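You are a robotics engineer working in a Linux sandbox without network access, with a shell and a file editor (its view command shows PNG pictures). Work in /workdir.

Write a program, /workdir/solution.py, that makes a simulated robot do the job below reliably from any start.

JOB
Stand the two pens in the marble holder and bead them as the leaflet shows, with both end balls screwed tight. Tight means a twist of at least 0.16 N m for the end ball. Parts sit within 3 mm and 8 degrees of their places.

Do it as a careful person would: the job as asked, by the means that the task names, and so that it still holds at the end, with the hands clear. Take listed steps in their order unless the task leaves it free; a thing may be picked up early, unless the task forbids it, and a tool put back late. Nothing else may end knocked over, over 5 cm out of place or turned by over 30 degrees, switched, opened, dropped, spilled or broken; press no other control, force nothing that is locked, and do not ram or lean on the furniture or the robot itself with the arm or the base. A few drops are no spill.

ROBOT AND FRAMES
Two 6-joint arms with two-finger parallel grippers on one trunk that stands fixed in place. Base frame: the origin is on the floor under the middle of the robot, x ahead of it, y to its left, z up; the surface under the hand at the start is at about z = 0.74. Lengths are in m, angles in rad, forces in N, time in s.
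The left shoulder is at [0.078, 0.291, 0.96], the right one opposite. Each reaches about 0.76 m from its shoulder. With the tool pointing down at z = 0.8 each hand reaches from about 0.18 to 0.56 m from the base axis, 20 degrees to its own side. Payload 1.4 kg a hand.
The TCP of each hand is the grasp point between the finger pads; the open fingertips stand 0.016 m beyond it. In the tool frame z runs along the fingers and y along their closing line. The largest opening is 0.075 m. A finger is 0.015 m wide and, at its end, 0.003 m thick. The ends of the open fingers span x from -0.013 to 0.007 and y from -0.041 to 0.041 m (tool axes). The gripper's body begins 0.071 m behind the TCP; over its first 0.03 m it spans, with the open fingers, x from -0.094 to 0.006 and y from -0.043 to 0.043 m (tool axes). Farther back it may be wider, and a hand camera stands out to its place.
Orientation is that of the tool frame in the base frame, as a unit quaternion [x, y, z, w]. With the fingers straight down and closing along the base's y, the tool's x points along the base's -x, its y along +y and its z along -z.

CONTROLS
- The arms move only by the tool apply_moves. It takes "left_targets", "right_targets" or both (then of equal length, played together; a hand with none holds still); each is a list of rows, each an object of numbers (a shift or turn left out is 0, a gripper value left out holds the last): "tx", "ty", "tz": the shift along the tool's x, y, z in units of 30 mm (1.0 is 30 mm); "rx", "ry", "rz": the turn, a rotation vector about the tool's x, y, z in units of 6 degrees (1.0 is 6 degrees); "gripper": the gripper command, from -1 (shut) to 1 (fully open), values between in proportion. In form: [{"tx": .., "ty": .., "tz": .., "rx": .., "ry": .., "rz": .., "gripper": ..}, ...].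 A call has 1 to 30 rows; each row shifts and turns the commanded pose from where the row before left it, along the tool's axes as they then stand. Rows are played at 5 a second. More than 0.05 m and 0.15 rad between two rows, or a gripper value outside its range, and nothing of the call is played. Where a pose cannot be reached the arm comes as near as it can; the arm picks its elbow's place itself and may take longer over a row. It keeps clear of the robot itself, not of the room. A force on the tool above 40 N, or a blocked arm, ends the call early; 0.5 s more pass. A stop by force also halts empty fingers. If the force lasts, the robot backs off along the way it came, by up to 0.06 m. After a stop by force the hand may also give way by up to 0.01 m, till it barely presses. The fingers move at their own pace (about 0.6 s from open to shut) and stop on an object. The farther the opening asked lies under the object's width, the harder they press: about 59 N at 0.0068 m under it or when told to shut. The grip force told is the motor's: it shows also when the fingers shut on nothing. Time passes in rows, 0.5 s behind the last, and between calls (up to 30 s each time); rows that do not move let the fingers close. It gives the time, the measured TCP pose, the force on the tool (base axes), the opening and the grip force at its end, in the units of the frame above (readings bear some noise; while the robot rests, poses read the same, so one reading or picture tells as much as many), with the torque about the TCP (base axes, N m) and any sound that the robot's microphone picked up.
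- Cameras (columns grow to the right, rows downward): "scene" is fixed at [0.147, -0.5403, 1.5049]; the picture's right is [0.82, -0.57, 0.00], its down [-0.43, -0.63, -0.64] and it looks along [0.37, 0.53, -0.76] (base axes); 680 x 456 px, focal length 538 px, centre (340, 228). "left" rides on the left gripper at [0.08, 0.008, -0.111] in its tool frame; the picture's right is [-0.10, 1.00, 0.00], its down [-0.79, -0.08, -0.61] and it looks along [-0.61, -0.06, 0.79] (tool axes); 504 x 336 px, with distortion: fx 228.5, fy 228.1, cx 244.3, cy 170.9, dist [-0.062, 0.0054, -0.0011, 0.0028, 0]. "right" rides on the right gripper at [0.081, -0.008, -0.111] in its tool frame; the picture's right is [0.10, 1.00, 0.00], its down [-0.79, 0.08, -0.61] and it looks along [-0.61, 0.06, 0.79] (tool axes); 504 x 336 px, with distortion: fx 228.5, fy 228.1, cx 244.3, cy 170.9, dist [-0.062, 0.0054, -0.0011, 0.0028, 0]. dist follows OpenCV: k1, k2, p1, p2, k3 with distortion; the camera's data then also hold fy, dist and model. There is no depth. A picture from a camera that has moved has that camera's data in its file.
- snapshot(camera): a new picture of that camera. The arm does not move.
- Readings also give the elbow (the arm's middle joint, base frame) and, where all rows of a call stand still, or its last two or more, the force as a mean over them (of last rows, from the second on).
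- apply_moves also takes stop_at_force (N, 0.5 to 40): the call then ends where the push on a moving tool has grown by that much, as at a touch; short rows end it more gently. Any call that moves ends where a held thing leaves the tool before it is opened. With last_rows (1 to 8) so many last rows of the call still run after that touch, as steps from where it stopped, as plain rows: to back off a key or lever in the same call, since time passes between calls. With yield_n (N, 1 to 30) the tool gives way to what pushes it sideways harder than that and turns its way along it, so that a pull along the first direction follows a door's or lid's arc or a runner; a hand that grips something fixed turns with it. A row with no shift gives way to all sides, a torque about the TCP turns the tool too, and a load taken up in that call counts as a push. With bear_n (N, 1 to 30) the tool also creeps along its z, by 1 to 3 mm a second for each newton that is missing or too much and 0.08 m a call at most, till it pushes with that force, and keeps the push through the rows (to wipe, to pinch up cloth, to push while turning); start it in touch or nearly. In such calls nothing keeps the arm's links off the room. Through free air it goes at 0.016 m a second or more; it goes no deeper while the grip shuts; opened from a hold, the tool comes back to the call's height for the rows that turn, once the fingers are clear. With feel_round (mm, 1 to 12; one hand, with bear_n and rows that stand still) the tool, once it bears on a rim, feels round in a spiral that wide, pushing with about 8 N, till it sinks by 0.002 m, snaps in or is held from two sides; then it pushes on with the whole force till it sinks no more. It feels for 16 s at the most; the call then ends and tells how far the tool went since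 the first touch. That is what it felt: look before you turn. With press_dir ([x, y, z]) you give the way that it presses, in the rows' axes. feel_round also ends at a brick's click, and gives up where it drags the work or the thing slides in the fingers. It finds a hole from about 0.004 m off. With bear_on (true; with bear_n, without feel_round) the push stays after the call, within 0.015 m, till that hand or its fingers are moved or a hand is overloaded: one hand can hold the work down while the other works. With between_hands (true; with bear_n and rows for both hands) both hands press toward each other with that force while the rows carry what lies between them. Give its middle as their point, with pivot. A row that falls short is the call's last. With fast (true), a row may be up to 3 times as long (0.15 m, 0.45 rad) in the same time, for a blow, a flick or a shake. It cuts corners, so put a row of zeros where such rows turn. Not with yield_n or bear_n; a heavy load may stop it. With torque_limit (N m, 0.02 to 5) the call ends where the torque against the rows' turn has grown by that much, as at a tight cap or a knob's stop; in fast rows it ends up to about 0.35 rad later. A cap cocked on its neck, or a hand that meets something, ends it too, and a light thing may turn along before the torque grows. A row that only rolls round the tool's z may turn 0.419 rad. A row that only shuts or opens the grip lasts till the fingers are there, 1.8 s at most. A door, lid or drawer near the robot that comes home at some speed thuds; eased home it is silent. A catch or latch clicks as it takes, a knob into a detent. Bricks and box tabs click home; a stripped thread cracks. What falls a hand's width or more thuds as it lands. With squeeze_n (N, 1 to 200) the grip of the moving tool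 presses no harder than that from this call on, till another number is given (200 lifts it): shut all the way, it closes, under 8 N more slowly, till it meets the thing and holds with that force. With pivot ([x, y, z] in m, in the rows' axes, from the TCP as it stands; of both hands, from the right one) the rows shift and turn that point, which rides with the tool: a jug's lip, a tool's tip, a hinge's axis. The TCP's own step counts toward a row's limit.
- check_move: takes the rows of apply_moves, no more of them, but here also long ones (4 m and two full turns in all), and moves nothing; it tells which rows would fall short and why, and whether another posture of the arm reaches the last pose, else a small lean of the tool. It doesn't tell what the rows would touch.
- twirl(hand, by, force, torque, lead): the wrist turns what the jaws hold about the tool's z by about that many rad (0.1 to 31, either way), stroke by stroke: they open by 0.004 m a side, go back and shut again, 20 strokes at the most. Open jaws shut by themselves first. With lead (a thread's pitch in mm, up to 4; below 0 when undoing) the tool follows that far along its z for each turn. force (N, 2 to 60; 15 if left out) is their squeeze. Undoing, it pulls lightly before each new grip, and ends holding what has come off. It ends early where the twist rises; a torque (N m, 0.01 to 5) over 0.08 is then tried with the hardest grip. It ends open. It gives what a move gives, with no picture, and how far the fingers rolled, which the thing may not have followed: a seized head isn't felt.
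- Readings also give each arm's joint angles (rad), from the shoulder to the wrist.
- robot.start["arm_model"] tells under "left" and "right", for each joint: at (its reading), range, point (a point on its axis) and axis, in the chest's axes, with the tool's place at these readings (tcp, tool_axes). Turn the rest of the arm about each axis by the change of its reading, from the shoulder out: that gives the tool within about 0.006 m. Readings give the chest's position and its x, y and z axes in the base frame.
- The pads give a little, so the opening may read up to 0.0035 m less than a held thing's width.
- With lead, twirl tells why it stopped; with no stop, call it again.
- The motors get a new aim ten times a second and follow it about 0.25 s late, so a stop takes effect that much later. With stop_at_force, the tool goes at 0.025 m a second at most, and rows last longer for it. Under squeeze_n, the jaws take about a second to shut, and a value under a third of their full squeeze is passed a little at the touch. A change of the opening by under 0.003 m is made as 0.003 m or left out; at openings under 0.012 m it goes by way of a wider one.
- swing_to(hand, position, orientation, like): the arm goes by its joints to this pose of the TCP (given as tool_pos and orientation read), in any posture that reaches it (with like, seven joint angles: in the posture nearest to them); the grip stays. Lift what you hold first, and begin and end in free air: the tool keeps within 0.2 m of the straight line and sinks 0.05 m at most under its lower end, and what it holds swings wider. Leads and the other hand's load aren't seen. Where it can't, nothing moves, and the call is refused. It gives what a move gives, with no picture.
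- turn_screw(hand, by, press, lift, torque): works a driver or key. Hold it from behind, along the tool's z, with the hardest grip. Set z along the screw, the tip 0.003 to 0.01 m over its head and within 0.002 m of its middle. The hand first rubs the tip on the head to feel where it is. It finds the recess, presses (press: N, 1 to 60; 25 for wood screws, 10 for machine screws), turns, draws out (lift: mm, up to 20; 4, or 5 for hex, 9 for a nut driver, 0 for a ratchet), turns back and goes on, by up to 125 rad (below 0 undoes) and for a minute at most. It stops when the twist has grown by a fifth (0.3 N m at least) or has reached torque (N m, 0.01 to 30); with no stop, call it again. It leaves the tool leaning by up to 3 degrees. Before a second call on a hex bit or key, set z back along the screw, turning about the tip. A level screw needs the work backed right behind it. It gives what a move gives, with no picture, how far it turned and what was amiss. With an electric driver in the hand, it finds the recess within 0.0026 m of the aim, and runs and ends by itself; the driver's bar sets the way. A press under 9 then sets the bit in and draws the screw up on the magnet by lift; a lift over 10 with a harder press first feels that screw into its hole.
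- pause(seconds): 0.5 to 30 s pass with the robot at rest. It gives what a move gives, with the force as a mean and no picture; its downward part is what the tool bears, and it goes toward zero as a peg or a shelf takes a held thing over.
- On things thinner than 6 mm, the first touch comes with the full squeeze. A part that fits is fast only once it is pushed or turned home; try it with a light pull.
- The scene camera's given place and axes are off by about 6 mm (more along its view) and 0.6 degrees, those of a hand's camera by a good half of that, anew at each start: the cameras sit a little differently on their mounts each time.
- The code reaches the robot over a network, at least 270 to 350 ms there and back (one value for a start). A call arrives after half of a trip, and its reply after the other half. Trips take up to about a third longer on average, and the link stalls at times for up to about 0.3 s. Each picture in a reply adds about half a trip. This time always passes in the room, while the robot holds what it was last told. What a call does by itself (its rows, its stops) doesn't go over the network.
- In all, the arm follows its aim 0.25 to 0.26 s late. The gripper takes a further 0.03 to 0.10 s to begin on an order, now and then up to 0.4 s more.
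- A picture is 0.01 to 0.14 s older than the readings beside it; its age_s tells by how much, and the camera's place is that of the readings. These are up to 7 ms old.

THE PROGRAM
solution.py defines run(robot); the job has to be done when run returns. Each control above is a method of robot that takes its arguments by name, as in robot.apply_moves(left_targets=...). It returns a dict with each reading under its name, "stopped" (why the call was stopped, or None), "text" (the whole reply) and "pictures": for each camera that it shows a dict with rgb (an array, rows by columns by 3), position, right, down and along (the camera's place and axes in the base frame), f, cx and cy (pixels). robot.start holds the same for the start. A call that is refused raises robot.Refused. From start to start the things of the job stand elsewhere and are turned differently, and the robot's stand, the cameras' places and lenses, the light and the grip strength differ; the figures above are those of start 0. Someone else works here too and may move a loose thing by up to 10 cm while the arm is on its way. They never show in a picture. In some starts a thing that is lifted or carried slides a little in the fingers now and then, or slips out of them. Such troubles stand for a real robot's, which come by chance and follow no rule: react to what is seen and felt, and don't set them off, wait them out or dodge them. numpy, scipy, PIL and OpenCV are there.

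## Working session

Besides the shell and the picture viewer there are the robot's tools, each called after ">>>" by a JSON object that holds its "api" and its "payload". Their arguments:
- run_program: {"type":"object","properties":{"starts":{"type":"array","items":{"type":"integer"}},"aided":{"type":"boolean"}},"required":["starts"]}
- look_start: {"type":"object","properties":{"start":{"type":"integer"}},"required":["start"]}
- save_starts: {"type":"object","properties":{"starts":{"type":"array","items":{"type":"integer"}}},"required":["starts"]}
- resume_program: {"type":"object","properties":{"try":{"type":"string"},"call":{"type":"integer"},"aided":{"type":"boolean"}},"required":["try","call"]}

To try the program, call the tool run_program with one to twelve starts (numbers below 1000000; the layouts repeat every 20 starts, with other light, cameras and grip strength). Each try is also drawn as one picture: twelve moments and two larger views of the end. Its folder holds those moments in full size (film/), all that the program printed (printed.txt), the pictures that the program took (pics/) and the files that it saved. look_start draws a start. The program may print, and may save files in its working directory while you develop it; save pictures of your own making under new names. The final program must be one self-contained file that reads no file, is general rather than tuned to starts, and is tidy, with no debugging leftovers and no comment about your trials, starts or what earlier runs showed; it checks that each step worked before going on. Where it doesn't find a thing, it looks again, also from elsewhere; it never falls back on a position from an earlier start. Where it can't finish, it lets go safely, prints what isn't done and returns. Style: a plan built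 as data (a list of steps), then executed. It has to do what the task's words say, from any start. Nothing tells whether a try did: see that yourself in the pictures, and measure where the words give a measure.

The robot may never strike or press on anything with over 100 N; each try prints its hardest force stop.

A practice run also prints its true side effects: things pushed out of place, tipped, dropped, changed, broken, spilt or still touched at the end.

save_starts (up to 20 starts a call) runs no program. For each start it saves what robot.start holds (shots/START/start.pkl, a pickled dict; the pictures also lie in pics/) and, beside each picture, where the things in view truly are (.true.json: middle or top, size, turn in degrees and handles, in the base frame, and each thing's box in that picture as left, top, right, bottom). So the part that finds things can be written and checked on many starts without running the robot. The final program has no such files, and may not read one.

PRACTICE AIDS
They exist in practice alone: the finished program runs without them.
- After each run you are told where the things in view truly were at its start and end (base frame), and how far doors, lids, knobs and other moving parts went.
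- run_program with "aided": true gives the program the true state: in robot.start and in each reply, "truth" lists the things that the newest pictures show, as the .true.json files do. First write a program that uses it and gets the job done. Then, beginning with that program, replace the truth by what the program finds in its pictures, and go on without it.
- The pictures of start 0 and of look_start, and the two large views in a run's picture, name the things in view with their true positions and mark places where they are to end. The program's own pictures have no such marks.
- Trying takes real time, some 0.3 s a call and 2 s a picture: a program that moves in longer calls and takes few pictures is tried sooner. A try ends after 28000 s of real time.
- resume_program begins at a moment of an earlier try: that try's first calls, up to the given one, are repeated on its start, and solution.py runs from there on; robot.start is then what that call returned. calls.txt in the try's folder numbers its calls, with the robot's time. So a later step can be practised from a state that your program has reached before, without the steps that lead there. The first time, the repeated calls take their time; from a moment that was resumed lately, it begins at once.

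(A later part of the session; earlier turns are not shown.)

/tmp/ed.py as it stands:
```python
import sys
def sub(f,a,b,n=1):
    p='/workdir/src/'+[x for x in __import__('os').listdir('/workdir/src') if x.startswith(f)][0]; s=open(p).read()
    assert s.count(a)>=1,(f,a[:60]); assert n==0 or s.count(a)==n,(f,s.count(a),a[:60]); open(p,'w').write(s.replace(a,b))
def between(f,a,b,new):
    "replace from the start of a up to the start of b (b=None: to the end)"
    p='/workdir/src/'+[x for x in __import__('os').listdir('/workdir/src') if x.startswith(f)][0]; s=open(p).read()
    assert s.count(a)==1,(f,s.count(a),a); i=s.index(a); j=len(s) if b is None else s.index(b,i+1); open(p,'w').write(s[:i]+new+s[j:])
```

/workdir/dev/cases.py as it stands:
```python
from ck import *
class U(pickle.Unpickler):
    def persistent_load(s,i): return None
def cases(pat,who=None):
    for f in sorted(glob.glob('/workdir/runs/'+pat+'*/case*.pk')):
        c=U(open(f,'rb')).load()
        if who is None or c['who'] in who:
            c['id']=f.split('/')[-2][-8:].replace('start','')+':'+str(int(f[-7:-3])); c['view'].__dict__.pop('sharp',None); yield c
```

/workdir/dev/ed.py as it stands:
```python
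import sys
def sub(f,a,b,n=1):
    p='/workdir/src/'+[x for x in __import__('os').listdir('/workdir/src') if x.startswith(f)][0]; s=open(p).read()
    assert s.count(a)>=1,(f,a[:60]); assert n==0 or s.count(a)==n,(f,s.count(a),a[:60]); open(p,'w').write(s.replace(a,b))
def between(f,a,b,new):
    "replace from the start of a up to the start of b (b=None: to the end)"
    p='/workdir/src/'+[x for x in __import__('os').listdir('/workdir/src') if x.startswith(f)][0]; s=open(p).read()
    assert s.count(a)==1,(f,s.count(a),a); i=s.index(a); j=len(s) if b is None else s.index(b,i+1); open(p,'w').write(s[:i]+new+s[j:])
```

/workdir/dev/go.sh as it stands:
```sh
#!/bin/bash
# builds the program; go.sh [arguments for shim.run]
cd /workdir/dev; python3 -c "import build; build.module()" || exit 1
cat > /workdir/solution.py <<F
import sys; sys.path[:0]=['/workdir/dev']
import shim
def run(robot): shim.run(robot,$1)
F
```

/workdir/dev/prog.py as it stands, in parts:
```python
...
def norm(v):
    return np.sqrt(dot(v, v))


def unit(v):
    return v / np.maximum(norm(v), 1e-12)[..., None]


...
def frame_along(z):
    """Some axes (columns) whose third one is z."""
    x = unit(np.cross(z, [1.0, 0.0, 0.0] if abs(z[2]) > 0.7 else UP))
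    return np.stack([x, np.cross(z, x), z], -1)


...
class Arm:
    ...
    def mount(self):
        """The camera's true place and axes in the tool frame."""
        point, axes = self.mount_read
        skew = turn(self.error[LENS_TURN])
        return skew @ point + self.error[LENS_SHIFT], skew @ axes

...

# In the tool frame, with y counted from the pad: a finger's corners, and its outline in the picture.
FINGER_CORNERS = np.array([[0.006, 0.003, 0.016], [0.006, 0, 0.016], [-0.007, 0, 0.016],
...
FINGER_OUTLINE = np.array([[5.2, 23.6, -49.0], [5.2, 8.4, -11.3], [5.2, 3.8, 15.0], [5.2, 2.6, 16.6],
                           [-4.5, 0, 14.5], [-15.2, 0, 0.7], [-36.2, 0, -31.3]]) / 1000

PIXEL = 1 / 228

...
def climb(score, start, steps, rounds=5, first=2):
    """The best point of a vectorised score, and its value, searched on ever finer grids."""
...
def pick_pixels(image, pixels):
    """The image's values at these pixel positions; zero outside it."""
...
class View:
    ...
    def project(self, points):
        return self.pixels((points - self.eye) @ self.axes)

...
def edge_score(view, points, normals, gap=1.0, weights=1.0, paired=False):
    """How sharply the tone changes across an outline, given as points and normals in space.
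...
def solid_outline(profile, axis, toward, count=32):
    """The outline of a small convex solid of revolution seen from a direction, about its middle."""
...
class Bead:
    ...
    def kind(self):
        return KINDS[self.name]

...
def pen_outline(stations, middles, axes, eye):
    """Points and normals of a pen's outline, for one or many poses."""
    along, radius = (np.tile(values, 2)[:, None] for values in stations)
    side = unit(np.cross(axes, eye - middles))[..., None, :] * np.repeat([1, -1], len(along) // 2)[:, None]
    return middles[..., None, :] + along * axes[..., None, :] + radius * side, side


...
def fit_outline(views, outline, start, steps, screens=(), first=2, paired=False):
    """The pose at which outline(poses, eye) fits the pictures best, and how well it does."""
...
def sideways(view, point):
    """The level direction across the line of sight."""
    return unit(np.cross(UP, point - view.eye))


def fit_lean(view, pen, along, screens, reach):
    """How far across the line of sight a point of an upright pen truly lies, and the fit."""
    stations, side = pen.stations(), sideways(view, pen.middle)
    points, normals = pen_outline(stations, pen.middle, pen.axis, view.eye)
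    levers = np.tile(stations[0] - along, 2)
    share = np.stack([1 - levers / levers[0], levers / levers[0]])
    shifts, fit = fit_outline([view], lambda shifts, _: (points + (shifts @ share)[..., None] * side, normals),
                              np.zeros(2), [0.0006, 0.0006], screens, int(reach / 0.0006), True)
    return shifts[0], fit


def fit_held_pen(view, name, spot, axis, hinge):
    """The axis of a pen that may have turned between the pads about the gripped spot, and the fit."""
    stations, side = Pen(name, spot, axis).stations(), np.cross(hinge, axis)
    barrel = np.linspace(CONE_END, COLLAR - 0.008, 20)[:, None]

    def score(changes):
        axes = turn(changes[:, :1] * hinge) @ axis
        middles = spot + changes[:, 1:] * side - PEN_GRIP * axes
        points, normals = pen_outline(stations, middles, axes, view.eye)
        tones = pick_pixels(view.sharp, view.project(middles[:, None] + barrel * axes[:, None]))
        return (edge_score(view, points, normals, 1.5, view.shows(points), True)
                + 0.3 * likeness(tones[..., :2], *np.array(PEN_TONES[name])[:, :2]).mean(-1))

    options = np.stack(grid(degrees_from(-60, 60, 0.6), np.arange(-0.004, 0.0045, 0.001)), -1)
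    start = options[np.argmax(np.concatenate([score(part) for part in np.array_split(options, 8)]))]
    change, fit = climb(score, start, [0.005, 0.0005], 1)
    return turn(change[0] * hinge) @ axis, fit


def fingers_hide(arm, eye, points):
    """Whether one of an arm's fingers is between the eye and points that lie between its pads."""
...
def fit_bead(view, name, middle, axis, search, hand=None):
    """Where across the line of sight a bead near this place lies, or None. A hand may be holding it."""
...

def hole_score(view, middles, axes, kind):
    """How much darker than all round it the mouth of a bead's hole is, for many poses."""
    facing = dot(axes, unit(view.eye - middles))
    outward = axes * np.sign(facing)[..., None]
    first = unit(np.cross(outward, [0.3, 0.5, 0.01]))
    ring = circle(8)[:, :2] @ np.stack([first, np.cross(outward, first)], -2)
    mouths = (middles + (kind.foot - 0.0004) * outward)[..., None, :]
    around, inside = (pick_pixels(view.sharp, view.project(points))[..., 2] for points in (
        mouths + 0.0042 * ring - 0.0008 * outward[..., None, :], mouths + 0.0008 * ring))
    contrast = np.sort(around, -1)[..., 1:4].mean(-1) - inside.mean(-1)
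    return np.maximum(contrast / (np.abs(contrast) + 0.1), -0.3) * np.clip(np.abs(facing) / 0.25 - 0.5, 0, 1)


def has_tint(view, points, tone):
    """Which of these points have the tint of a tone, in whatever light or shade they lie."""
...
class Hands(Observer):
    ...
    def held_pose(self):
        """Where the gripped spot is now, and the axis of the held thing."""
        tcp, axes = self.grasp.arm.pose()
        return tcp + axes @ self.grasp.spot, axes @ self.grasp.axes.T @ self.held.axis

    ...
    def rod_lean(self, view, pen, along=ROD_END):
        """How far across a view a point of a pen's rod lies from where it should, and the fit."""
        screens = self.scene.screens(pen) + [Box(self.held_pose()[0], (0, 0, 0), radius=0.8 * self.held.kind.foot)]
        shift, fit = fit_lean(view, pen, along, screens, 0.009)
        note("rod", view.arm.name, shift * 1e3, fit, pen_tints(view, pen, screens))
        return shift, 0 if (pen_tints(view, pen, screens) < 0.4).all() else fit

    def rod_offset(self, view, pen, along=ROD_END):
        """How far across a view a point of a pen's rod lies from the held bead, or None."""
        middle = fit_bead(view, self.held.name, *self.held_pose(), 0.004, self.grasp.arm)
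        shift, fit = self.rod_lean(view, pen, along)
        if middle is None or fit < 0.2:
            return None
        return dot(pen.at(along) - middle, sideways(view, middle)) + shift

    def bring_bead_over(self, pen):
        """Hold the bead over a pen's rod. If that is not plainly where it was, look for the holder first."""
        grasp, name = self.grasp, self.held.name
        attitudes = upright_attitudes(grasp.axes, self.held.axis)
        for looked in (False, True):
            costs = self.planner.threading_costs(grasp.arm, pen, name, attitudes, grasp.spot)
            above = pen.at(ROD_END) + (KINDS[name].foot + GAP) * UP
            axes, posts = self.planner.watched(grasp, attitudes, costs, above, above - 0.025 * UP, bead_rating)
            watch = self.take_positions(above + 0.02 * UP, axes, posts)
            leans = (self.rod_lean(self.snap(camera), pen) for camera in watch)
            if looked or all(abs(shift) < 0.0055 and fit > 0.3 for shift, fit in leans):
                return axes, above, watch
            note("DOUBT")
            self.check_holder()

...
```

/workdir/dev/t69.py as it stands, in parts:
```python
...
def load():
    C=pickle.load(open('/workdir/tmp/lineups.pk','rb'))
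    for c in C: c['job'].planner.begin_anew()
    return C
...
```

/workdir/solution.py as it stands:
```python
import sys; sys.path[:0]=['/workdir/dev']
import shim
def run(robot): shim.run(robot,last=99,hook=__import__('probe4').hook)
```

```bash
cd /workdir; cat src/p1_core.py; cat dev/shim.py dev/t69.py dev/probe4.py
```

```text
"""Stand two pens in the marble holder, bead them as the leaflet shows and screw on the end balls.

The arms' readings are several degrees off, so the program first surveys the table with both hand
cameras and fits the arms' errors and the places of the parts to those pictures. It then works
through PLAN. Every step looks again before it acts, checks its result and is repeated if need be.
"""
from contextlib import contextmanager, suppress
from dataclasses import dataclass, field, replace
from functools import cached_property
from typing import Callable, NamedTuple

import cv2
import numpy as np
from scipy.optimize import linear_sum_assignment
from scipy.spatial.transform import Rotation

cv2.setNumThreads(1)


class Trouble(Exception):
    """A step could not be done, or did not have the effect that it should have."""


class FallsShort(Trouble):
    """An arm did not get to a pose."""


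class NoRoom(Trouble):
    """No pose was found in which a hand can do something."""


# ----------------------------------------------------------------------------------------------
# Geometry
# ----------------------------------------------------------------------------------------------

TABLE = 0.74
UP = np.array([0.0, 0.0, 1.0])


def dot(a, b):
    return np.einsum("...i,...i", a, b)


def norm(v):
    return np.sqrt(dot(v, v))


def unit(v):
    return v / np.maximum(norm(v), 1e-12)[..., None]


def largest(v):
    return np.maximum(np.maximum(v[..., 0], v[..., 1]), v[..., 2])


def level(angle):
    """The horizontal unit vector with this heading."""
    return np.stack([np.cos(angle), np.sin(angle), np.zeros_like(angle)], -1)


def heading_of(v):
    return np.arctan2(v[..., 1], v[..., 0])


def turn(vector):
    """Rotation matrices from rotation vectors."""
    vector = np.asarray(vector, float)
    return Rotation.from_rotvec(vector.reshape(-1, 3)).as_matrix().reshape(vector.shape + (3,))


def turn_vector(matrix):
    return Rotation.from_matrix(matrix).as_rotvec()


def attitude(heading, pitch, roll=0.0):
    """Tool axes (columns), from radians. All zero is fingers down; pitch tips them ahead."""
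    heading, pitch, roll = (np.asarray(a, float)[..., None]
                            for a in np.broadcast_arrays(heading, pitch, roll))
    ahead = level(heading[..., 0])
    left = np.cross(UP, ahead)
    side = np.cos(roll) * left + np.sin(roll) * UP
    down = np.sin(roll) * left - np.cos(roll) * UP
    z = np.cos(pitch) * down + np.sin(pitch) * ahead
    return np.stack([np.cross(side, z), side, z], -1)


def frame_along(z):
    """Some axes (columns) whose third one is z."""
    x = unit(np.cross(z, [1.0, 0.0, 0.0] if abs(z[2]) > 0.7 else UP))
    return np.stack([x, np.cross(z, x), z], -1)


def grid(*values):
    """All combinations of the given values, as one flat array for each argument."""
    return [a.ravel() for a in np.meshgrid(*values, indexing="ij")]


def degrees_from(first, last, step):
    return np.radians(np.arange(first, last + 1e-6, step))


@dataclass(eq=False)
class Box:
    """An obstacle: a box with rounded edges, which makes it a ball or a rod if it is thin."""
    middle: np.ndarray
    half: tuple
    axes: np.ndarray = field(default_factory=lambda: np.eye(3))
    radius: float = 0.0

    def distance(self, points):
        beyond = np.abs((points - self.middle) @ self.axes) - self.half
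        return norm(np.maximum(beyond, 0)) + np.minimum(largest(beyond), 0) - self.radius

    def corners(self):
        return self.middle + (np.stack(grid(*[[-1, 1]] * 3), -1) * self.half) @ self.axes.T

    def hides(self, eye, points):
        """Whether the box lies between the eye and the points."""
        start, way = (eye - self.middle) @ self.axes, (points - eye) @ self.axes + 1e-9
        half = np.copysign(np.add(self.half, self.radius), way)
        enter, leave = largest((-half - start) / way), -largest((start - half) / way)
        return (enter < leave) & (enter < 1) & (leave > 0)


# ----------------------------------------------------------------------------------------------
# Arms
# ----------------------------------------------------------------------------------------------

SHOULDER_OUT, UPPER_ARM, FOREARM, FOREARM_BEND, WRIST = 0.02, 0.26407, 0.25226, 0.24004, 0.074
TCP_FROM_WRIST = np.array([0.04403, 0.0, 0.16636])
JOINTS = [0, 1, 3, 4, 5, 6]
MID_POSTURE = np.array([0.5, 0.2, 1.8, 0.9, 1.57, 0.0])
FULLY_OPEN = 0.075
ROBOT_STAND = Box(np.array([-0.1, 0.0, 0.81]), (0.258, 0.6, 0.048))

# The hand as balls in the tool frame: x, z and radius for a finger; x, y, z and radius for the rest.
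FINGER_BALLS = np.array([
    [0.003, 0.014, 0.002], [-0.005, 0.014, 0.002],
    [0.002, 0.005, 0.003], [-0.005, 0.005, 0.003], [-0.012, 0.005, 0.003],
    [0.001, -0.006, 0.004], [-0.010, -0.006, 0.004], [-0.020, -0.006, 0.004],
    [0.000, -0.018, 0.005], [-0.015, -0.018, 0.005], [-0.029, -0.018, 0.005],
    [-0.003, -0.034, 0.009], [-0.022, -0.034, 0.008], [-0.042, -0.036, 0.007],
    [-0.008, -0.056, 0.014], [-0.035, -0.056, 0.013], [-0.060, -0.052, 0.011],
    [-0.084, -0.056, 0.010]])
PALM_BALLS = np.array(
    [[x, y, -0.086, 0.019] for x in (-0.011, -0.044, -0.077) for y in (-0.026, 0.0, 0.026)]
    + [[-0.044, 0, -0.125, 0.036], [-0.044, 0, -0.166, 0.042],
       [0.01, 0, -0.122, 0.011], [0.032, 0, -0.122, 0.011], [0.054, 0, -0.122, 0.011],
       [0.083, 0, -0.122, 0.018]])
MOTOR_OUT, MOTOR_RADIUS, LINK_RADIUS = 0.068, 0.042, 0.047

# What the readings leave out, as slices of an arm's error vector, and how large each part may be.
# The joints' errors are their six offsets, then their sags under load, then their gains.
JOINT_ERRORS = slice(0, 18)
BASE_TURN, BASE_SHIFT, LENS_TURN, LENS_SHIFT = (slice(i, i + 3) for i in (18, 21, 24, 27))
ERROR_SPREAD = np.r_[[0.02] * 3, [0.05] * 3, [0.003] * 3, [0.015] * 3, [0.012] * 6,
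                     [0.015] * 3, [0.008] * 3, [0.005] * 3, [0.0005] * 3]


class Arm:
    """One arm: its kinematics, the errors of its readings and its present state.

    Joint vectors are always as read. Poses are true ones unless their name says 'read'.
    """

    def __init__(self, name, start):
        self.name = name
        self.side = 1 if name == "right" else -1
        self.base = np.array([0.06, -0.3 * self.side, 0.96])
        self.low, self.high = np.array(start["arm_model"][name]["range"])[JOINTS].T
        self.error = np.zeros(len(ERROR_SPREAD))
        self.expected_error = np.zeros(len(ERROR_SPREAD))
        self.table_tone = np.zeros(3, np.float32)
        self.load = np.zeros((0, 4))
        self.mounts = []
        self.read(start)
        self.aim = self.q.copy()
        self.note_mount(start["pictures"][name])

    def read(self, reply):
        """Take over the readings of a reply."""
        axes = self.chain(np.array(reply[f"{self.name}_joint angles"])[JOINTS])[1]
        self.q = self.solve(np.array(reply[f"{self.name}_tool_pos"]), axes)[0]
        self.width = reply[f"{self.name}_gripper_width"]
        self.squeeze = reply[f"{self.name}_grasp_force"]
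        note(setattr(self, "force", np.array(reply[f"{self.name}_wrist_force"])), setattr(self, "torque", np.array(reply[f"{self.name}_wrist_torque"])))

    def note_mount(self, picture):
        """Average where the pictures' data put the camera in the tool frame."""
        point, axes = self.chain(self.q)[:2]
        lens = np.stack([picture[key] for key in ("right", "down", "along")], -1)
        self.mounts.append(np.r_[axes.T @ (picture["position"] - point), turn_vector(axes.T @ lens)])
        mean = np.mean(self.mounts, 0)
        self.mount_read = mean[:3], turn(mean[3:])

    def chain(self, q):
        """Forward kinematics: the TCP, the tool's axes, and each joint's point and axis."""
        q = np.asarray(q, float)
        out = level(self.side * q[..., 0])
        across = np.cross(UP, out)

        def link(angle):
            return np.sin(angle)[..., None] * out + np.cos(angle)[..., None] * UP

        tilt = q[..., 1:4].sum(-1)
        shoulder = self.base + SHOULDER_OUT * out
        elbow = shoulder + UPPER_ARM * link(q[..., 1])
        knuckle = elbow + FOREARM * link(q[..., 1] + q[..., 2] - FOREARM_BEND)
        wrist = knuckle + WRIST * link(tilt)
        swing, spin = self.side * (np.pi / 2 - q[..., 4:5]), self.side * q[..., 5:6]
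        hinge = link(tilt + np.pi / 2)
        z = np.cos(swing) * link(tilt) + np.sin(swing) * across
        x = np.cos(spin) * hinge + np.sin(spin) * np.cross(z, hinge)
        axes = np.stack([x, np.cross(z, x), z], -1)
        points = np.stack([self.base + 0 * out, shoulder, elbow, knuckle, wrist, wrist], -2)
        pivots = np.stack([self.side * UP + 0 * out, across, across, across,
                           self.side * hinge, self.side * z], -2)
        return wrist + axes @ TCP_FROM_WRIST, axes, points, pivots

    def solve(self, point, axes):
        """Inverse kinematics: the joints, and how far (rad) they stay from their limits."""
        wrist = point - axes @ TCP_FROM_WRIST - self.base
        bearing = heading_of(wrist)
        out = level(bearing)
        x, y, z = np.moveaxis(np.broadcast_to(axes, wrist.shape + (3,)), -1, 0)
        tilt = np.arctan2(dot(z, out), z[..., 2]) % (2 * np.pi)
        far = norm(wrist[..., :2]) - SHOULDER_OUT - WRIST * np.sin(tilt)
        high = wrist[..., 2] - WRIST * np.cos(tilt)
        cosine = (far**2 + high**2 - UPPER_ARM**2 - FOREARM**2) / (2 * UPPER_ARM * FOREARM)
        bend = np.arccos(np.clip(cosine, -1, 1))
        lift = np.arctan2(far, high) - np.arctan2(FOREARM * np.sin(bend),
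                                                  UPPER_ARM + FOREARM * np.cos(bend))
        hinge = np.cos(tilt)[..., None] * out - np.sin(tilt)[..., None] * UP
        swing = np.arcsin(np.clip(dot(z, np.cross(UP, out)), -1, 1))
        q = np.stack([self.side * bearing, lift, bend + FOREARM_BEND,
                      tilt - lift - bend - FOREARM_BEND, np.pi / 2 - self.side * swing,
                      self.side * np.arctan2(-dot(y, hinge), dot(x, hinge))], -1)
        slack = np.minimum(np.minimum(q - self.low, self.high - q).min(-1), bend - 0.25)
        return q, np.minimum(slack, 1.3 - np.abs(swing))

    def error_terms(self, q):
        """What the offset, the sag and the gain of each joint are multiplied by."""
        tcp, _, points, pivots = self.chain(q)
        shoulder, elbow, knuckle, wrist = (points[..., i, :] for i in (1, 2, 3, 4))
        masses = [((shoulder + elbow) / 2, 1.4, 2), ((elbow + knuckle) / 2, 1.0, 3),
                  ((knuckle + wrist) / 2, 0.45, 4), (wrist, 0.4, 5), (0.6 * wrist + 0.4 * tcp, 0.7, 6)]
        weight = sum(-9.81 * mass * (np.arange(6) < carried_by)
                     * np.cross(pivots, middle[..., None, :] - points)[..., 2]
                     for middle, mass, carried_by in masses)
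        return np.stack([np.ones_like(weight), weight, q - MID_POSTURE], -2)

    def joint_error(self, q):
        return (self.error_terms(q) * self.error[JOINT_ERRORS].reshape(3, 6)).sum(-2)

    def true_chain(self, q):
        """Like chain, but where the arm truly is at these readings."""
        tcp, axes, points, pivots = self.chain(q + self.joint_error(q))
        skew, base = turn(self.error[BASE_TURN]), self.base + self.error[BASE_SHIFT]
        return ((tcp - self.base) @ skew.T + base, skew @ axes,
                (points - self.base) @ skew.T + base, pivots @ skew.T)

    def pose(self, q=None):
        return self.true_chain(self.q if q is None else q)[:2]

    def joints_for(self, point, axes):
        """The readings that put the tool at a true pose, and their distance from the limits."""
        skew = turn(self.error[BASE_TURN])
        true, slack = self.solve((point - self.base - self.error[BASE_SHIFT]) @ skew + self.base,
                                 skew.T @ axes)
        q = true - self.joint_error(true - self.joint_error(true))
        room = np.minimum(np.minimum(q - self.low, self.high - q).min(-1),
                          q[..., 2] - FOREARM_BEND - 0.25)
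        return q, np.minimum(room, slack + 0.1)

    def mount(self):
        """The camera's true place and axes in the tool frame."""
        point, axes = self.mount_read
        skew = turn(self.error[LENS_TURN])
        return skew @ point + self.error[LENS_SHIFT], skew @ axes

    def camera(self, q):
        tcp, axes = self.pose(q)
        point, lens = self.mount()
        return tcp + axes @ point, axes @ lens

    def sight(self, q, rays, points):
        """By how much (rad) the rays of pictures taken at q miss these points, and how that
        changes with the points and with the arm's errors."""
        tcp, axes, joints, pivots = self.true_chain(q)
        shift, lens = self.mount()
        reach = points - tcp - axes @ shift
        first = unit(np.cross(rays, [0.0, 1.0, 0.0]))
        across = np.stack([first, np.cross(rays, first)], -2) @ np.swapaxes(axes @ lens, -1, -2)
        by_point = across / norm(reach)[:, None, None]
        by_joint = np.cross(pivots, points[:, None] - joints)[:, None] * self.error_terms(q)[..., None]
        fixed, tool = np.broadcast_to(np.eye(3), axes.shape), np.swapaxes(axes, -1, -2)
        moves = np.concatenate([by_joint.reshape(len(points), -1, 3),
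                                np.cross(fixed, (points - self.base)[:, None]), fixed,
                                np.cross(tool, (points - tcp)[:, None]), tool], 1)
        return dot(by_point, reach[:, None]), by_point, -by_point @ np.swapaxes(moves, -1, -2)

    def hand_balls(self, width):
        """The hand and its load as rows of x, y, z (tool frame) and radius."""
        x, z, radius = FINGER_BALLS.T
        fingers = [np.stack([x, sign * (width / 2 + radius), z, radius], -1) for sign in (-1, 1)]
        return np.vstack(fingers + [PALM_BALLS, self.load])

    def balls(self, chain, width):
        """Middles and radii of balls that fill the hand, the wrist's motor and the forearm."""
        tcp, axes, points, pivots = chain
        hand = self.hand_balls(width)
        share = np.linspace(0, 1, 5)[:, None]
        forearm = points[..., 3:4, :] * (1 - share) + points[..., 2:3, :] * share
        motor = points[..., 4:5, :] - MOTOR_OUT * self.side * pivots[..., 4:5, :]
        middles = tcp[..., None, :] + hand[:, :3] @ np.swapaxes(axes, -1, -2)
        return np.concatenate([middles, motor, forearm], -2), np.r_[hand[:, 3], MOTOR_RADIUS, [LINK_RADIUS] * 5]

    def self_clearance(self, q, width, other, other_q=None, other_width=None):
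        """Room (m) to the stand, the arms' bases, the own upper arm and the other arm.

        The robot itself goes by the readings, so the hands' bodies also keep apart as read.
        """
        chain = self.chain(q)
        middles, radii = self.balls(chain, width)
        room = (ROBOT_STAND.distance(middles) - radii).min(-1) - 0.007
        hand, shoulder = middles[..., :-5, :], chain[2][..., 1:2, :]
        for start, way, radius in ((shoulder, chain[2][..., 2:3, :] - shoulder, 0.065),
                                   (self.base, -0.1 * UP, 0.065), (other.base, -0.1 * UP, 0.08)):
            share = np.clip(dot(hand - start, way) / dot(way, way), 0, 1)[..., None]
            room = np.minimum(room, (norm(hand - start - share * way) - radii[:-5]).min(-1) - radius)
        other_q = other.q if other_q is None else other_q
        for ours, chain, first in ((middles, other.chain(other_q), 2 * len(FINGER_BALLS)),
                                   (self.balls(self.true_chain(q), width)[0], other.true_chain(other_q), 0)):
            theirs, their_radii = (part[first:] for part in other.balls(chain, other_width or other.width))
            ours = ours[..., first:, :]
            squares = dot(ours, ours)[..., None] + dot(theirs, theirs) - 2 * ours @ theirs.T
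            gaps = np.sqrt(np.maximum(squares, 0)) - radii[first:, None] - their_radii
            margins = np.where(radii[first:, None] + their_radii > 0.025, 0.008, 0.002)
            room = np.minimum(room, (gaps - margins).min((-1, -2)))
        return room

    def clearance(self, q, width, obstacles):
        """Room (m) to the table and the obstacles, less a margin that grows away from the tips."""
        middles, radii = self.balls(self.true_chain(q), width)
        reach = norm(self.hand_balls(0)[:, :3] - [0, 0, 0.014])
        radii = radii + np.r_[np.minimum(0.04 * reach, 0.006), 0.006, [0.01] * 5]
        room = (middles[..., 2] - TABLE - radii).min(-1)
        flat, size = middles.reshape(-1, 3), np.tile(radii, room.size)
        gaps = np.full(len(flat), np.inf)
        for box in obstacles:
            extent = np.abs(box.axes) @ box.half + box.radius + 0.03
            near = np.flatnonzero(flat[:, 2] - size < box.middle[2] + extent[2])
            near = near[(np.abs(flat[near, :2] - box.middle[:2]) < extent[:2] + size[near, None]).all(-1)]
            gaps[near] = np.minimum(gaps[near], box.distance(flat[near]) - size[near])
        return np.minimum(np.minimum(room, 0.03), gaps.reshape(middles.shape[:-1]).min(-1))


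# ----------------------------------------------------------------------------------------------
# Motion
# ----------------------------------------------------------------------------------------------

ROW_KEYS = ("tx", "ty", "tz", "rx", "ry", "rz")
ROW_UNITS = np.r_[[0.03] * 3, [np.radians(6)] * 3]
FAST, STEADY, SLOW, CREEP = 1.0, 0.6, 0.25, 0.05


def way_up(point):
    """The way up from a place, per unit of height. Beside the robot's stand it leans away from that."""
    return UP + [np.clip(10 * (0.21 - point[0]), 0, 0.4), 0, 0]


class Motion:
    """Drives the arms along paths that are given in joint readings."""

    def __init__(self, robot):
        self.robot = robot
        self.arms = [Arm(name, robot.start) for name in ("left", "right")]

    def other(self, arm):
        return self.arms[arm is self.arms[0]]

    def call(self, control, **arguments):
        try:
            reply = getattr(self.robot, control)(**arguments)
        except self.robot.Refused as refusal:
            raise Trouble(f"the robot refused {control}: {refusal}") from None
        for arm in self.arms if control not in ("snapshot", "check_move") else ():
            arm.read(reply)
        return reply

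    @staticmethod
    def rows(arm, path, pace):
        """Rows that shift the arm's aim as the path runs, easing out at its end, and the last aim."""
        fine = np.vstack([np.linspace(a, b, int(np.abs(b - a).max() / 0.02) + 2)[:-1]
                          for a, b in zip(path, path[1:])] + [path[-1]])
        tcp, axes = arm.chain(fine)[:2]
        swing = norm(turn_vector(np.swapaxes(axes[:-1], 1, 2) @ axes[1:]))
        cost = np.max([norm(np.diff(tcp, axis=0)) / 0.036, swing / 0.115,
                       np.abs(np.diff(fine, axis=0)).max(1) / 0.15], 0) / pace
        spent = np.r_[0, np.cumsum(cost + 1e-9)]
        brake = 0.25 * (spent[-1] > 1)
        marks = np.r_[np.linspace(0, spent[-1] - brake, int(spent[-1] - brake) + 2), [spent[-1]] * bool(brake)]
        aims = np.stack([np.interp(marks, spent, joint) for joint in fine.T], -1) + arm.aim - path[0]
        tcp, axes = arm.chain(aims)[:2]
        back = np.swapaxes(axes[:-1], 1, 2)
        steps = np.c_[dot(back, np.diff(tcp, axis=0)[:, None]), turn_vector(back @ axes[1:])] / ROW_UNITS
        return [dict(zip(ROW_KEYS, step)) for step in steps.tolist()], aims[-1]

    def can_follow(self, arm, path):
        """Ask the robot if it can follow a short path of joints."""
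        rows = self.rows(arm, np.vstack([arm.q, path]), FAST)[0]
        return "fall short" not in self.call("check_move", **{f"{arm.name}_targets": rows[:30]})["text"]

    def follow(self, arm, path, pace=STEADY, start=None, **limits):
        """Move along a path of joints. Stop at a limit of force or torque, and tell if it did."""
        rows, arm.aim = self.rows(arm, np.vstack([arm.q if start is None else start, path]), pace)
        limits = {name: value for name, value in limits.items() if value}
        for first in range(0, len(rows), 30):
            reply = self.call("apply_moves", **{f"{arm.name}_targets": rows[first:first + 30]}, **limits)
            short = "out of reach" in reply["text"]
            if reply["stopped"] or short:
                note("stopped", reply["stopped"])
                arm.aim = arm.q.copy()
                if short:
                    raise FallsShort(f"the {arm.name} arm falls short")
                if not limits:
                    raise Trouble(f"the {arm.name} arm {reply['stopped']}")
                return True
        return False

    def slide(self, arm, point, axes=None, pace=SLOW, touch=None):
        """Move the tool along a straight line."""
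        begin, old = arm.pose()
        swing = np.zeros(3) if axes is None else turn_vector(axes @ old.T)
        count = int(max(norm(point - begin) / 0.01, norm(swing) / 0.08)) + 1
        share = np.arange(1, count + 1)[:, None] / count
        path, slack = arm.joints_for(begin + share * (point - begin), turn(share * swing) @ old)
        if slack.min() < -0.05:
            raise FallsShort(f"the {arm.name} arm cannot reach along the line")
        return self.follow(arm, path, pace, stop_at_force=touch)

    def settle(self, arm, point, tolerance=0.0005):
        """Nudge the tool till the readings put it at a point. Its height matters less."""
        for _ in range(6):
            tcp = arm.pose()[0]
            if norm((point - tcp) * [1, 1, 0.5]) < tolerance:
                break
            self.slide(arm, tcp + (0.7 if norm(point - tcp) < 0.003 else 1) * (point - tcp))

    def grip(self, arm, width, squeeze=200):
        row = {"gripper": 2 * width / FULLY_OPEN - 1}
        self.call("apply_moves", **{f"{arm.name}_targets": [row]}, squeeze_n=squeeze)

    def room(self, arm, q, zones):
        """The room that an arm has to the robot itself and to each of some lists of obstacles."""
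        return np.array([arm.self_clearance(q, arm.width, self.other(arm))]
                        + [arm.clearance(q, arm.width, zone) for zone in zones if zone])

    @staticmethod
    def retreats(arm, q):
        """Postures above and behind the given one, drawn in or out if the arm needs it."""
        point, axes = arm.pose(q)
        ways = np.array([[0.04, 0], [0.09, 0], [0.15, 0], [0, 0.07], [0.08, 0.1]]) @ [way_up(point), -axes[:, 2]]
        inward = np.array([0, 0.03, -0.03, 0.06, 0.1])[:, None] * unit((arm.base - point) * [1, 1, 0])
        options, slack = arm.joints_for(point + ways[:, None] + inward, axes)
        return [row[np.argmax(able)] for row, able in zip(options, slack > 0.05) if able.any()] or [q]

    def route(self, arm, goal, *zones):
        """A path of joints to the goal that keeps well clear of everything, or the next best, or None.

        Where an end of the path lies close to a zone or within it, the room has to grow from there.
        """
        begin, end = self.room(arm, np.array([arm.q, goal]), zones).T[..., None]
        chance, tight = np.random.default_rng(0), []
        first, last = self.retreats(arm, arm.q), self.retreats(arm, goal)
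        vias = [[]] + [[q] for q in first + last] + [[a, b] for a in first for b in last]
        vias.sort(key=lambda via: norm(np.diff([arm.q] + via + [goal], axis=0)).sum())
        vias += [[chance.choice(first), np.clip((arm.q + goal) / 2 + chance.normal([0, -0.3, 0, 0, 0, 0], 0.3),
                                                arm.low + 0.3, arm.high - 0.3), chance.choice(last)]
                 for _ in range(40)]
        for via in vias:
            stops = [arm.q] + via + [goal]
            path = np.vstack([np.linspace(a, b, int(np.abs(b - a).max() / 0.025) + 2)[1:]
                              for a, b in zip(stops, stops[1:])])
            gone = np.cumsum(norm(np.diff(arm.chain(np.vstack([arm.q, path]))[0], axis=0)))
            wanted = np.minimum(begin + 0.15 * gone, end + 0.15 * (gone[-1] - gone)) - 0.002
            room = self.room(arm, path, zones)
            lack = (np.minimum(wanted, 0.013) - room).max()
            if lack <= 0:
                return path
            if (room > np.minimum(wanted - 0.002, 0.004)).all():
                tight.append((lack + 0.01 * gone[-1], path))
        return min(tight, key=lambda option: option[0], default=(0, None))[1]
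"runs the built program with a log of all calls, its notes saved, and a checkpoint before each step"
import sys; sys.path[:0]=['/workdir/dev']
import numpy as np, time, traceback, pickle, glob
import prog
from devlog import Logged
def fmt(w):
    if isinstance(w,(float,np.floating)): return '%.3g'%w
    if isinstance(w,np.ndarray): return '['+' '.join('%.4g'%round(float(x),3 if np.abs(w).max()<1.01 else 1) for x in w.ravel())+']'
    return str(w)
def run(robot,resume=None,last=99,hook=None,cases=True):
    r=Logged(robot); f=open('notes.txt','w'); t0=time.process_time()
    def note(*w): w[0] is None or f.write('%d %.0f '%(r.n,r.clock)+' '.join(map(fmt,w))+'\n'); f.flush()
    prog.note=note
    prog.print=lambda *a:(print(*[str(x)[:90] for x in a]),note('PRINT',*[str(x)[:110] for x in a]))
    attempt=prog.Job.attempt; plan=list(prog.PLAN); first=0
    if resume:
        first=resume[1]; job,r.n=pickle.load(open('/workdir/runs/%s/step%02d.pk'%resume,'rb')); job.motion.robot=r
        prog.Job.__new__=lambda cls,*a:job
        prog.Job.__init__=lambda *a:None
    prog.PLAN[:]=plan[first:last+1]; count=[first]
    def wrapped(s,step):
        s.tidy_up(); s.motion.robot=None; pickle.dump((s,r.n),open('step%02d.pk'%count[0],'wb')); s.motion.robot=r
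        note('CHECKPOINT',count[0],'cpu %.0f'%(time.process_time()-t0)); count[0]+=1
        if hook: hook(s,count[0]-1)
        return attempt(s,step)
    prog.Job.attempt=wrapped
    snap=prog.Job.snap
    def snapped(s,arm):
        v=snap(s,arm); who=sys._getframe(1)
        while who.f_code.co_name.startswith('<'): who=who.f_back
        if cases and who.f_code.co_name not in('survey','look'):
            class P(pickle.Pickler):
                def persistent_id(p,o): return 0 if (isinstance(o,prog.View) and o is not v) or o is r else None
            P(open('case%04d.pk'%r.n,'wb')).dump(dict(job=s,view=v,who=who.f_code.co_name,step=plan[count[0]-1].arguments,truth=r.truth))
        return v
    prog.Job.snap=snapped
    try: prog.run(r)
    except Exception: open('error.txt','w').write(traceback.format_exc()); print(traceback.format_exc()[-250:])
    note('END cpu %.0f'%(time.process_time()-t0))
"errors of the line-up measures against where the threading worked"
from cases import *
prog.note=lambda *a:None
def load():
    C=pickle.load(open('/workdir/tmp/lineups.pk','rb'))
    for c in C: c['job'].planner.begin_anew()
    return C
def errs(c):
    job,v=c['job'],c['view']; pen=job.scene.pens[c['step'][0]]; arm=job.grasp.arm; held=job.held_pose()[0]; side=sideways(v,held)
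    mid=fit_bead(v,job.held.name,*job.held_pose(),0.004,arm); shift,fit=job.rod_lean(v,pen); v.__dict__.pop('sharp',None); v.__dict__.pop('open_area',None); v.__dict__.pop('clear_area',None)
    prior=dot(pen.at(ROD_END)-c['good'],side)
    if mid is None: return [v.arm is arm,prior*1e3,np.nan,np.nan,shift*1e3,fit,np.nan]
    b=dot(mid-held,side)
    return [v.arm is arm,prior*1e3,b*1e3,(mid-held)[2]*1e3,shift*1e3,fit,(prior+shift-b)*1e3]
if __name__=='__main__':
    C=load(); E=np.array([errs(c) for c in C],float); np.save('/workdir/tmp/E.npy',E)
    bad=np.array([(c['run'],c['span'][1]) in(('047_start145',231),('047_start153',227)) for c in C])
    for own in(1,0):
        e=E[(E[:,0]==own)&~bad]; print('own' if own else 'watch',len(e),'none',np.isnan(e[:,6]).sum(),'lowfit',(e[:,5]<0.2).sum())
        for k,nm in((1,'prior'),(2,'bead side'),(3,'bead z'),(4,'rod'),(6,'err')): print('  ',nm,np.nanpercentile(np.abs(e[:,k]),[50,80,90,95,99,100]).round(1))
    seen=set()
    for c,e in zip(C,E):
        if abs(e[6])>3.0 and e[5]>0.2 and (c['run'],c['span'][1]) not in seen: seen.add((c['run'],c['span'][1])); print(c['id'],c['step'],c['tryno'],len(c['span'][2]),e.round(1))
"forces a miss on each bead's first try, and logs what the check says"
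import numpy as np,prog
NUDGES=list(prog.NUDGES); caught=prog.Job.bead_has_caught; state={}
def checked(s,pen,cameras):
    said=caught(s,pen,cameras); forced=state.pop('forced',False)
    prog.note('CAUGHT',int(said),'forced' if forced else 'free',s.held.name,np.degrees(np.arcsin(s.grasp.arm.pose()[1][2,0])))
    if forced: prog.NUDGES[0]=(0,0)
    return said and not forced
prog.Job.bead_has_caught=checked
def hook(job,step):
    prog.NUDGES[:]=NUDGES; state.clear()
    if 7<=step<=15: prog.NUDGES.insert(0,(7.5*(-1)**step,0)); state['forced']=True
```

```bash
cd /workdir/dev; cp -r ../src ../tmp/src_049; cat > e1.py <<'E'
from ed import *
between('p4','def fit_lean(','def fit_held_pen(','''def fit_lean(view, pen, along, screens, reach, lean=0.04):
    """How far across the line of sight a point of a nearly upright pen truly lies, and the fit."""
    stations, side, count = pen.stations(), sideways(view, pen.middle), int(reach / 0.0006)
    points, normals = pen_outline(stations, pen.middle, pen.axis, view.eye)
    levers = np.tile([np.ones_like(stations[0]), stations[0] - along], 2)
    change, fit = fit_outline([view], lambda changes, _: (points + (changes @ levers)[..., None] * side, normals),
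                              np.zeros(2), [0.0006, lean / count], screens, count, True)
    return change[0], fit


''')
sub('p4','''def hole_score(''','''def finger_outline(view, hand):
    """Points and normals of the outline of a hand's fingertips, as the other hand's camera sees them."""
    tcp, axes = hand.pose()
    fingers = [tcp + ((FINGER_END + [0, hand.width / 2, 0]) * [1, side, 1]) @ axes.T for side in (1, -1)]
    outline = []
    for finger, other in (fingers, fingers[::-1]):
        hull = cv2.convexHull(view.project(finger), returnPoints=False).ravel()
        cover = cv2.convexHull(view.project(other))
        for start, end in finger[[pair for pair in zip(hull, np.roll(hull, -1)) if FINGER_END[pair, 2].max() > 0],]:
            normal = unit(np.cross(end - start, start - view.eye))
            normal *= np.sign(dot(normal, start - finger.mean(0)))
            points = start + np.arange(0.0008, norm(end - start) - 0.0005, 0.0015)[:, None] * unit(end - start)
            outline += [(point, normal) for point in points
                        if cv2.pointPolygonTest(cover, view.project(point + 0.0015 * normal).tolist(), False) < 0]
    return np.swapaxes(outline, 0, 1)


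def fit_hand(view, hand, kind, middle, axis):
    """How far across the line of sight the other hand's dark fingers, with a bead between them, truly lie."""
    toward, pixel = unit(view.eye - middle), PIXEL * norm(view.eye - middle)
    edges, outward = finger_outline(view, hand)
    free = (norm(np.cross(edges - middle, toward)) > kind.width / 2 + 0.001) | (dot(edges - middle, toward) > 0)
    points, normals = solid_outline(kind.profile, axis, toward)
    seen, inner = ~fingers_hide(hand, view.eye, middle + points), middle + np.vstack([0.75 * points, 0.45 * points])
    inner, across = inner[~fingers_hide(hand, view.eye, inner)], frame_along(toward)[:, :2].T

    def score(changes):
        shifts = (changes @ across)[:, None]
        dark, light = (pick_pixels(view.sharp, view.project((edges + way * pixel * outward)[free] + shifts))[..., 2]
                       for way in (-1.5, 1.5))
        return (((light - dark) / (np.abs(light - dark) + 0.2)).mean(-1)
                + edge_score(view, middle + points + shifts, normals, 1.5, seen)
                + 0.003 * has_tint(view, inner + shifts, kind.tone).sum(-1) - 1000 * dot(changes, changes))

    change, fit = climb(score, [0, 0], [pixel, pixel], 2, int(0.009 / pixel))
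    return change @ across, fit


def fit_gripped_bead(view, hand, kind, middle, axis):
    """Where a bead lies between the other hand's fingers, in a view that has been fitted to these."""
    tcp, axes = hand.pose()
    pixel, sight = PIXEL * norm(view.eye - middle), unit(((middle - tcp) @ axes - hand.mount()[0]) * [1, 0, 1])
    ways = np.array([sight, np.cross(sight, [0, 1, 0])]) @ axes.T
    edges, outward = finger_outline(view, hand)
    finger = np.median(pick_pixels(view.sharp, view.project(edges - 2.5 * pixel * outward)), 0)
    outline, normals = solid_outline(kind.profile, axis, unit(view.eye - middle))

    def score(changes):
        points = middle + (changes @ ways)[:, None] + outline
        seen = ~fingers_hide(hand, view.eye, points.reshape(-1, 3)).reshape(len(changes), -1)
        inner, outer = (pick_pixels(view.sharp, view.project(points + way * pixel * normals)) for way in (-1.1, 1.1))
        step = norm(inner - outer)
        no_finger = np.clip(((inner - finger)[..., 2] + norm((inner - finger)[..., :2])) / 0.3 - 0.5, 0, 1)
        return (seen * (no_finger * step / (step + 0.2) - 0.3)).mean(-1) - changes**2 @ [1500, 10000]

    return middle + climb(score, [0, 0], [0.0007, 0.0005], 2, 8)[0] @ ways


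def hole_score(''')
sub('p2a','''PIXEL = 1 / 228''','''FINGER_END = np.array([[6, 0, 14.3], [6, 2.3, 14.3], [-4, 0, 14.3], [-4, 3.8, 14.3],
                       [6, 0, -11], [6, 7, -11], [-22.5, 0, -11], [-22.5, 12, -11]]) / 1000

PIXEL = 1 / 228''')
sub('p2a','''[-36.2, 0, -31.3]]) / 1000

''','''[-36.2, 0, -31.3]]) / 1000
''')
sub('p2a',"a finger's corners, and its outline in the picture.","a finger's corners, its outline in the hand's own\n# picture, and the corners of its end.")
between('p7','    def rod_offset(','    def bring_bead_over(','''    def rod_offset(self, view, pen, along=ROD_END):
        """How far across a view a point of a pen's rod lies from the held bead, or None."""
        arm, pose = self.grasp.arm, self.held_pose()
        if view.arm is arm:
            middle = fit_bead(view, self.held.name, *pose, 0.004, arm)
        else:
            shift, fit = fit_hand(view, arm, self.held.kind, *pose)
            view.eye = view.eye - shift
            middle = fit_gripped_bead(view, arm, self.held.kind, *pose) if fit > 0.3 else None
            note("hand", shift * 1e3, fit, None if middle is None else (middle - pose[0]) * 1e3)
        shift, fit = self.rod_lean(view, pen, along)
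        if middle is None or fit < 0.2:
            return None
        return dot(pen.at(along) - middle, sideways(view, middle)) + shift

''')
E
python3 e1.py; ./go.sh "last=99"; cat > t90.py <<'E'
"line-up offsets of the present source against the place at which the threading worked"
from t69 import *
import time
got={}
def note(*w): got[w[0]]=w[1:]
prog.note=note
C=load(); out=[]; t=time.process_time()
for c in C:
    job,v=c['job'],c['view']; arm=job.grasp.arm; held=job.held_pose()[0]; side=sideways(v,held); pen=job.scene.pens[c['step'][0]]; got.clear()
    off=job.rod_offset(v,pen)
    for k in('sharp','open_area','clear_area'): v.__dict__.pop(k,None)
    out.append([v.arm is arm,job.held.name=='white disc',np.nan if off is None else (off-dot(c['good']-held,side))*1e3,got['rod'][1],got['rod'][2],got['hand'][1] if 'hand' in got else np.nan,c['tryno'],len(c['span'][2])])
E=np.array(out,float); pickle.dump((E,[c['id'] for c in C]),open('/workdir/tmp/J.pk','wb')); print(len(E),'cpu each',(time.process_time()-t)/len(E))
for own in(1,0):
  for w in(0,1):
    e=E[(E[:,0]==own)&(E[:,1]==w)]; x=np.abs(e[:,2]); print('own' if own else 'watch','white' if w else 'colour',len(e),np.nanpercentile(x,[50,80,90,97]).round(2),'>2',(x>2).sum(),'>3',(x>3).sum(),'>5',(x>5).sum(),'none',np.isnan(x).sum(),'rodfit',np.percentile(e[:,4],[0,2,10,50]).round(2),'handfit',np.percentile(e[:,5],[0,1,10,50]).round(2))
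seen=set()
for c,e in zip(C,E):
    key=(c['run'],c['span'][1],e[0])
    if not abs(e[2])<3 and key not in seen: seen.add(key); print(c['run'][:3],c['id'],c['step'][1],e.round(2))
E
python3 t90.py
```

```text
2088 cpu each 0.04275760490948276
own colour 822 [0.56 1.7  2.42 3.65] >2 121 >3 53 >5 8 none 5 rodfit [0.   0.34 0.39 0.47] handfit [nan nan nan nan]
own white 222 [0.59 1.78 3.06 4.21] >2 38 >3 23 >5 2 none 1 rodfit [0.3  0.36 0.39 0.49] handfit [nan nan nan nan]
watch colour 822 [0.65 1.83 3.1  4.91] >2 151 >3 86 >5 22 none 0 rodfit [0.34 0.38 0.43 0.52] handfit [0.57 0.6  0.81 1.07]
watch white 222 [0.83 2.74 4.05 6.17] >2 54 >3 37 >5 10 none 0 rodfit [0.37 0.37 0.43 0.47] handfit [0.57 0.58 0.67 0.9 ]
045 100:518 orange hexagon [1.   0.   3.27 1.3  0.52  nan 0.   3.  ]
045 100:519 orange hexagon [ 0.    0.   -3.28  0.81  0.52  1.21  0.    3.  ]
045 100:574 end ball [0.   0.   4.52 0.87 0.51 0.8  0.   2.  ]
045 100:828 end ball [ 1.    0.   -3.19 -3.34  0.58   nan  0.    5.  ]
045 100:845 end ball [0.   0.   3.19 2.53 0.59 1.02 1.   5.  ]
045 111:629 orange hexagon [ 1.    0.    3.09 -0.5   0.55   nan  0.    6.  ]
045 111:630 orange hexagon [ 0.    0.   -5.7  -1.58  0.55  1.15  0.    6.  ]
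045 118:266 white disc [ 1.    1.   -3.16  2.65  0.5    nan  1.    3.  ]
045 118:267 white disc [0.   1.   6.81 1.31 0.47 1.   1.   3.  ]
045 118:720 orange hexagon [ 1.    0.   -3.26 -3.    0.57   nan  0.    4.  ]
045 118:721 orange hexagon [0.   0.   4.31 0.89 0.57 1.03 0.   4.  ]
046 122:198 white disc [ 1.    1.     nan -1.82  0.45   nan  0.    1.  ]
046 122:244 green melon [ 0.    0.   -3.61 -3.39  0.44  1.07  1.    3.  ]
046 122:520 orange hexagon [0.   0.   4.   8.34 0.5  1.1  0.   4.  ]
046 123:175 white disc [ 0.    1.   -3.75 -0.28  0.48  0.98  0.    2.  ]
046 123:387 yellow hexagon [ 0.    0.   -4.25 -2.85  0.59  1.13  0.    3.  ]
046 127:522 end ball [ 0.    0.   -4.11 -2.08  0.49  0.77  0.    2.  ]
046 128:285 white disc [0.   1.   4.73 1.53 0.5  0.88 0.   2.  ]
046 128:335 pink round [ 1.    0.   -4.88 -2.47  0.42   nan  0.    5.  ]
046 128:515 brown barrel [0.   0.   3.25 1.1  0.44 1.08 1.   3.  ]
046 128:559 orange hexagon [ 1.    0.    3.36 -1.32  0.51   nan  0.    3.  ]
046 128:560 orange hexagon [ 0.    0.   -5.18 -0.67  0.56  1.08  0.    3.  ]
046 136:472 yellow hexagon [ 0.    0.   -3.02  1.2   0.6   1.13  0.    2.  ]
046 136:475 yellow hexagon [1.   0.   3.77 0.   0.39  nan 0.   2.  ]
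046 136:565 orange hexagon [ 1.    0.   -4.15 -4.76  0.54   nan  0.    5.  ]
046 136:581 orange hexagon [ 0.    0.   -3.11  0.36  0.61  1.1   1.    5.  ]
046 137:350 pink round [ 1.    0.   -4.17 -0.28  0.49   nan  0.    5.  ]
046 137:521 yellow hexagon [ 1.    0.   -3.13 -3.76  0.45   nan  3.    8.  ]
046 137:599 brown barrel [ 0.    0.    3.44 -3.51  0.56  0.9   0.    4.  ]
046 137:610 brown barrel [ 1.    0.   -3.55 -1.68  0.51   nan  1.    4.  ]
046 137:992 end ball [ 1.  0. nan  0.  0. nan  0.  2.]
046 139:599 orange hexagon [ 0.    0.   -3.44  0.1   0.57  1.12  0.    2.  ]
047 141:399 teal round [ 1.    0.    3.17 -0.91  0.5    nan  4.    6.  ]
047 142:174 white disc [ 1.    1.   -5.41 -1.62  0.49   nan  0.    2.  ]
047 142:175 white disc [0.   1.   4.97 2.44 0.46 0.65 0.   2.  ]
047 142:849 end ball [1.   0.   3.91 2.03 0.57  nan 0.   7.  ]
047 145:453 white disc [0.   1.   4.63 3.28 0.48 0.84 0.   1.  ]
047 149:390 yellow hexagon [ 1.    0.   -3.25 -4.97  0.39   nan  0.    1.  ]
047 149:735 end ball [ 0.    0.    5.97 -1.12  0.58  0.58  0.    8.  ]
047 150:164 pink round [1.   0.   3.34 2.33 0.47  nan 0.   2.  ]
047 150:241 white disc [0.   1.   3.21 2.34 0.46 0.9  1.   8.  ]
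047 150:437 white disc [ 1.    1.    3.23 -1.45  0.49   nan  0.    6.  ]
047 150:438 white disc [ 0.    1.   -3.56  1.98  0.47  0.91  0.    6.  ]
047 150:608 teal round [0.   0.   3.21 0.05 0.48 1.23 1.   3.  ]
047 153:217 white disc [ 0.    1.   -4.51  0.48  0.38  0.8   0.    1.  ]
047 153:309 white disc [ 1.    1.   -3.31 -1.95  0.41   nan  0.    3.  ]
047 153:529 yellow hexagon [ 0.    0.   -3.29 -0.7   0.49  1.11  2.    3.  ]
047 155:332 green melon [ 0.    0.    3.64 -1.94  0.58  0.79  0.    2.  ]
047 155:338 green melon [ 1.    0.     nan -5.53  0.2    nan  0.    2.  ]
049 162:132 pink round [0.   0.   3.42 1.87 0.46 0.82 0.   2.  ]
049 162:196 white disc [ 0.    1.   -6.04 -0.74  0.47  0.62  0.    2.  ]
049 162:323 white disc [1.   1.   4.14 2.01 0.45  nan 0.   2.  ]
049 162:585 yellow hexagon [ 0.    0.   -6.42 -4.23  0.41  1.15  0.    2.  ]
049 162:659 brown barrel [0.   0.   5.11 3.33 0.49 1.   0.   2.  ]
049 165:187 pink round [ 0.    0.   -4.51 -1.05  0.47  1.1   0.    2.  ]
049 165:326 green melon [ 1.    0.   -3.2  -0.74  0.49   nan  0.    2.  ]
049 165:419 white disc [ 0.    1.   -7.28  3.53  0.47  0.98  0.    2.  ]
049 173:244 white disc [ 0.    1.   -3.5  -3.52  0.43  0.82  0.    3.  ]
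049 173:272 white disc [1.   1.   3.48 2.37 0.35  nan 2.   3.  ]
049 173:395 white disc [ 1.    1.   -3.91 -0.92  0.45   nan  0.    2.  ]
049 173:453 pink round [1.   0.   3.75 2.94 0.34  nan 0.   2.  ]
049 173:521 teal round [1.   0.   3.64 5.1  0.34  nan 0.   2.  ]
049 173:525 teal round [ 0.    0.   -3.48 -2.05  0.49  1.02  0.    2.  ]
049 173:594 yellow hexagon [ 0.    0.   -6.1  -3.57  0.43  1.14  0.    4.  ]
049 173:618 yellow hexagon [ 1.    0.   -3.25 -1.24  0.43   nan  1.    4.  ]
049 173:686 brown barrel [ 1.    0.   -4.87 -1.87  0.47   nan  0.    3.  ]
049 173:687 brown barrel [0.   0.   3.18 4.3  0.46 1.07 0.   3.  ]
049 173:765 orange hexagon [ 0.    0.    4.91 -0.52  0.5   0.88  0.    9.  ]
049 173:770 orange hexagon [ 1.    0.   -3.2   3.7   0.47   nan  0.    9.  ]
049 173:893 end ball [0.   0.   3.4  2.57 0.56 0.76 0.   3.  ]
049 173:1134 end ball [1.   0.   3.55 2.78 0.52  nan 0.   3.  ]
049 176:180 pink round [ 1.    0.   -3.35 -0.4   0.46   nan  0.    2.  ]
049 176:181 pink round [0.   0.   4.91 1.8  0.49 1.15 0.   2.  ]
049 176:251 white disc [ 1.    1.   -3.88 -2.32  0.5    nan  0.    2.  ]
049 176:322 green melon [0.   0.   4.02 1.66 0.45 1.17 0.   2.  ]
049 176:324 green melon [1.   0.   3.21 3.46 0.51  nan 0.   2.  ]
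049 176:443 pink round [1.   0.   3.15 1.8  0.52  nan 0.   3.  ]
049 176:1253 end ball [ 1.  0. nan  0.  0. nan  0.  2.]
```

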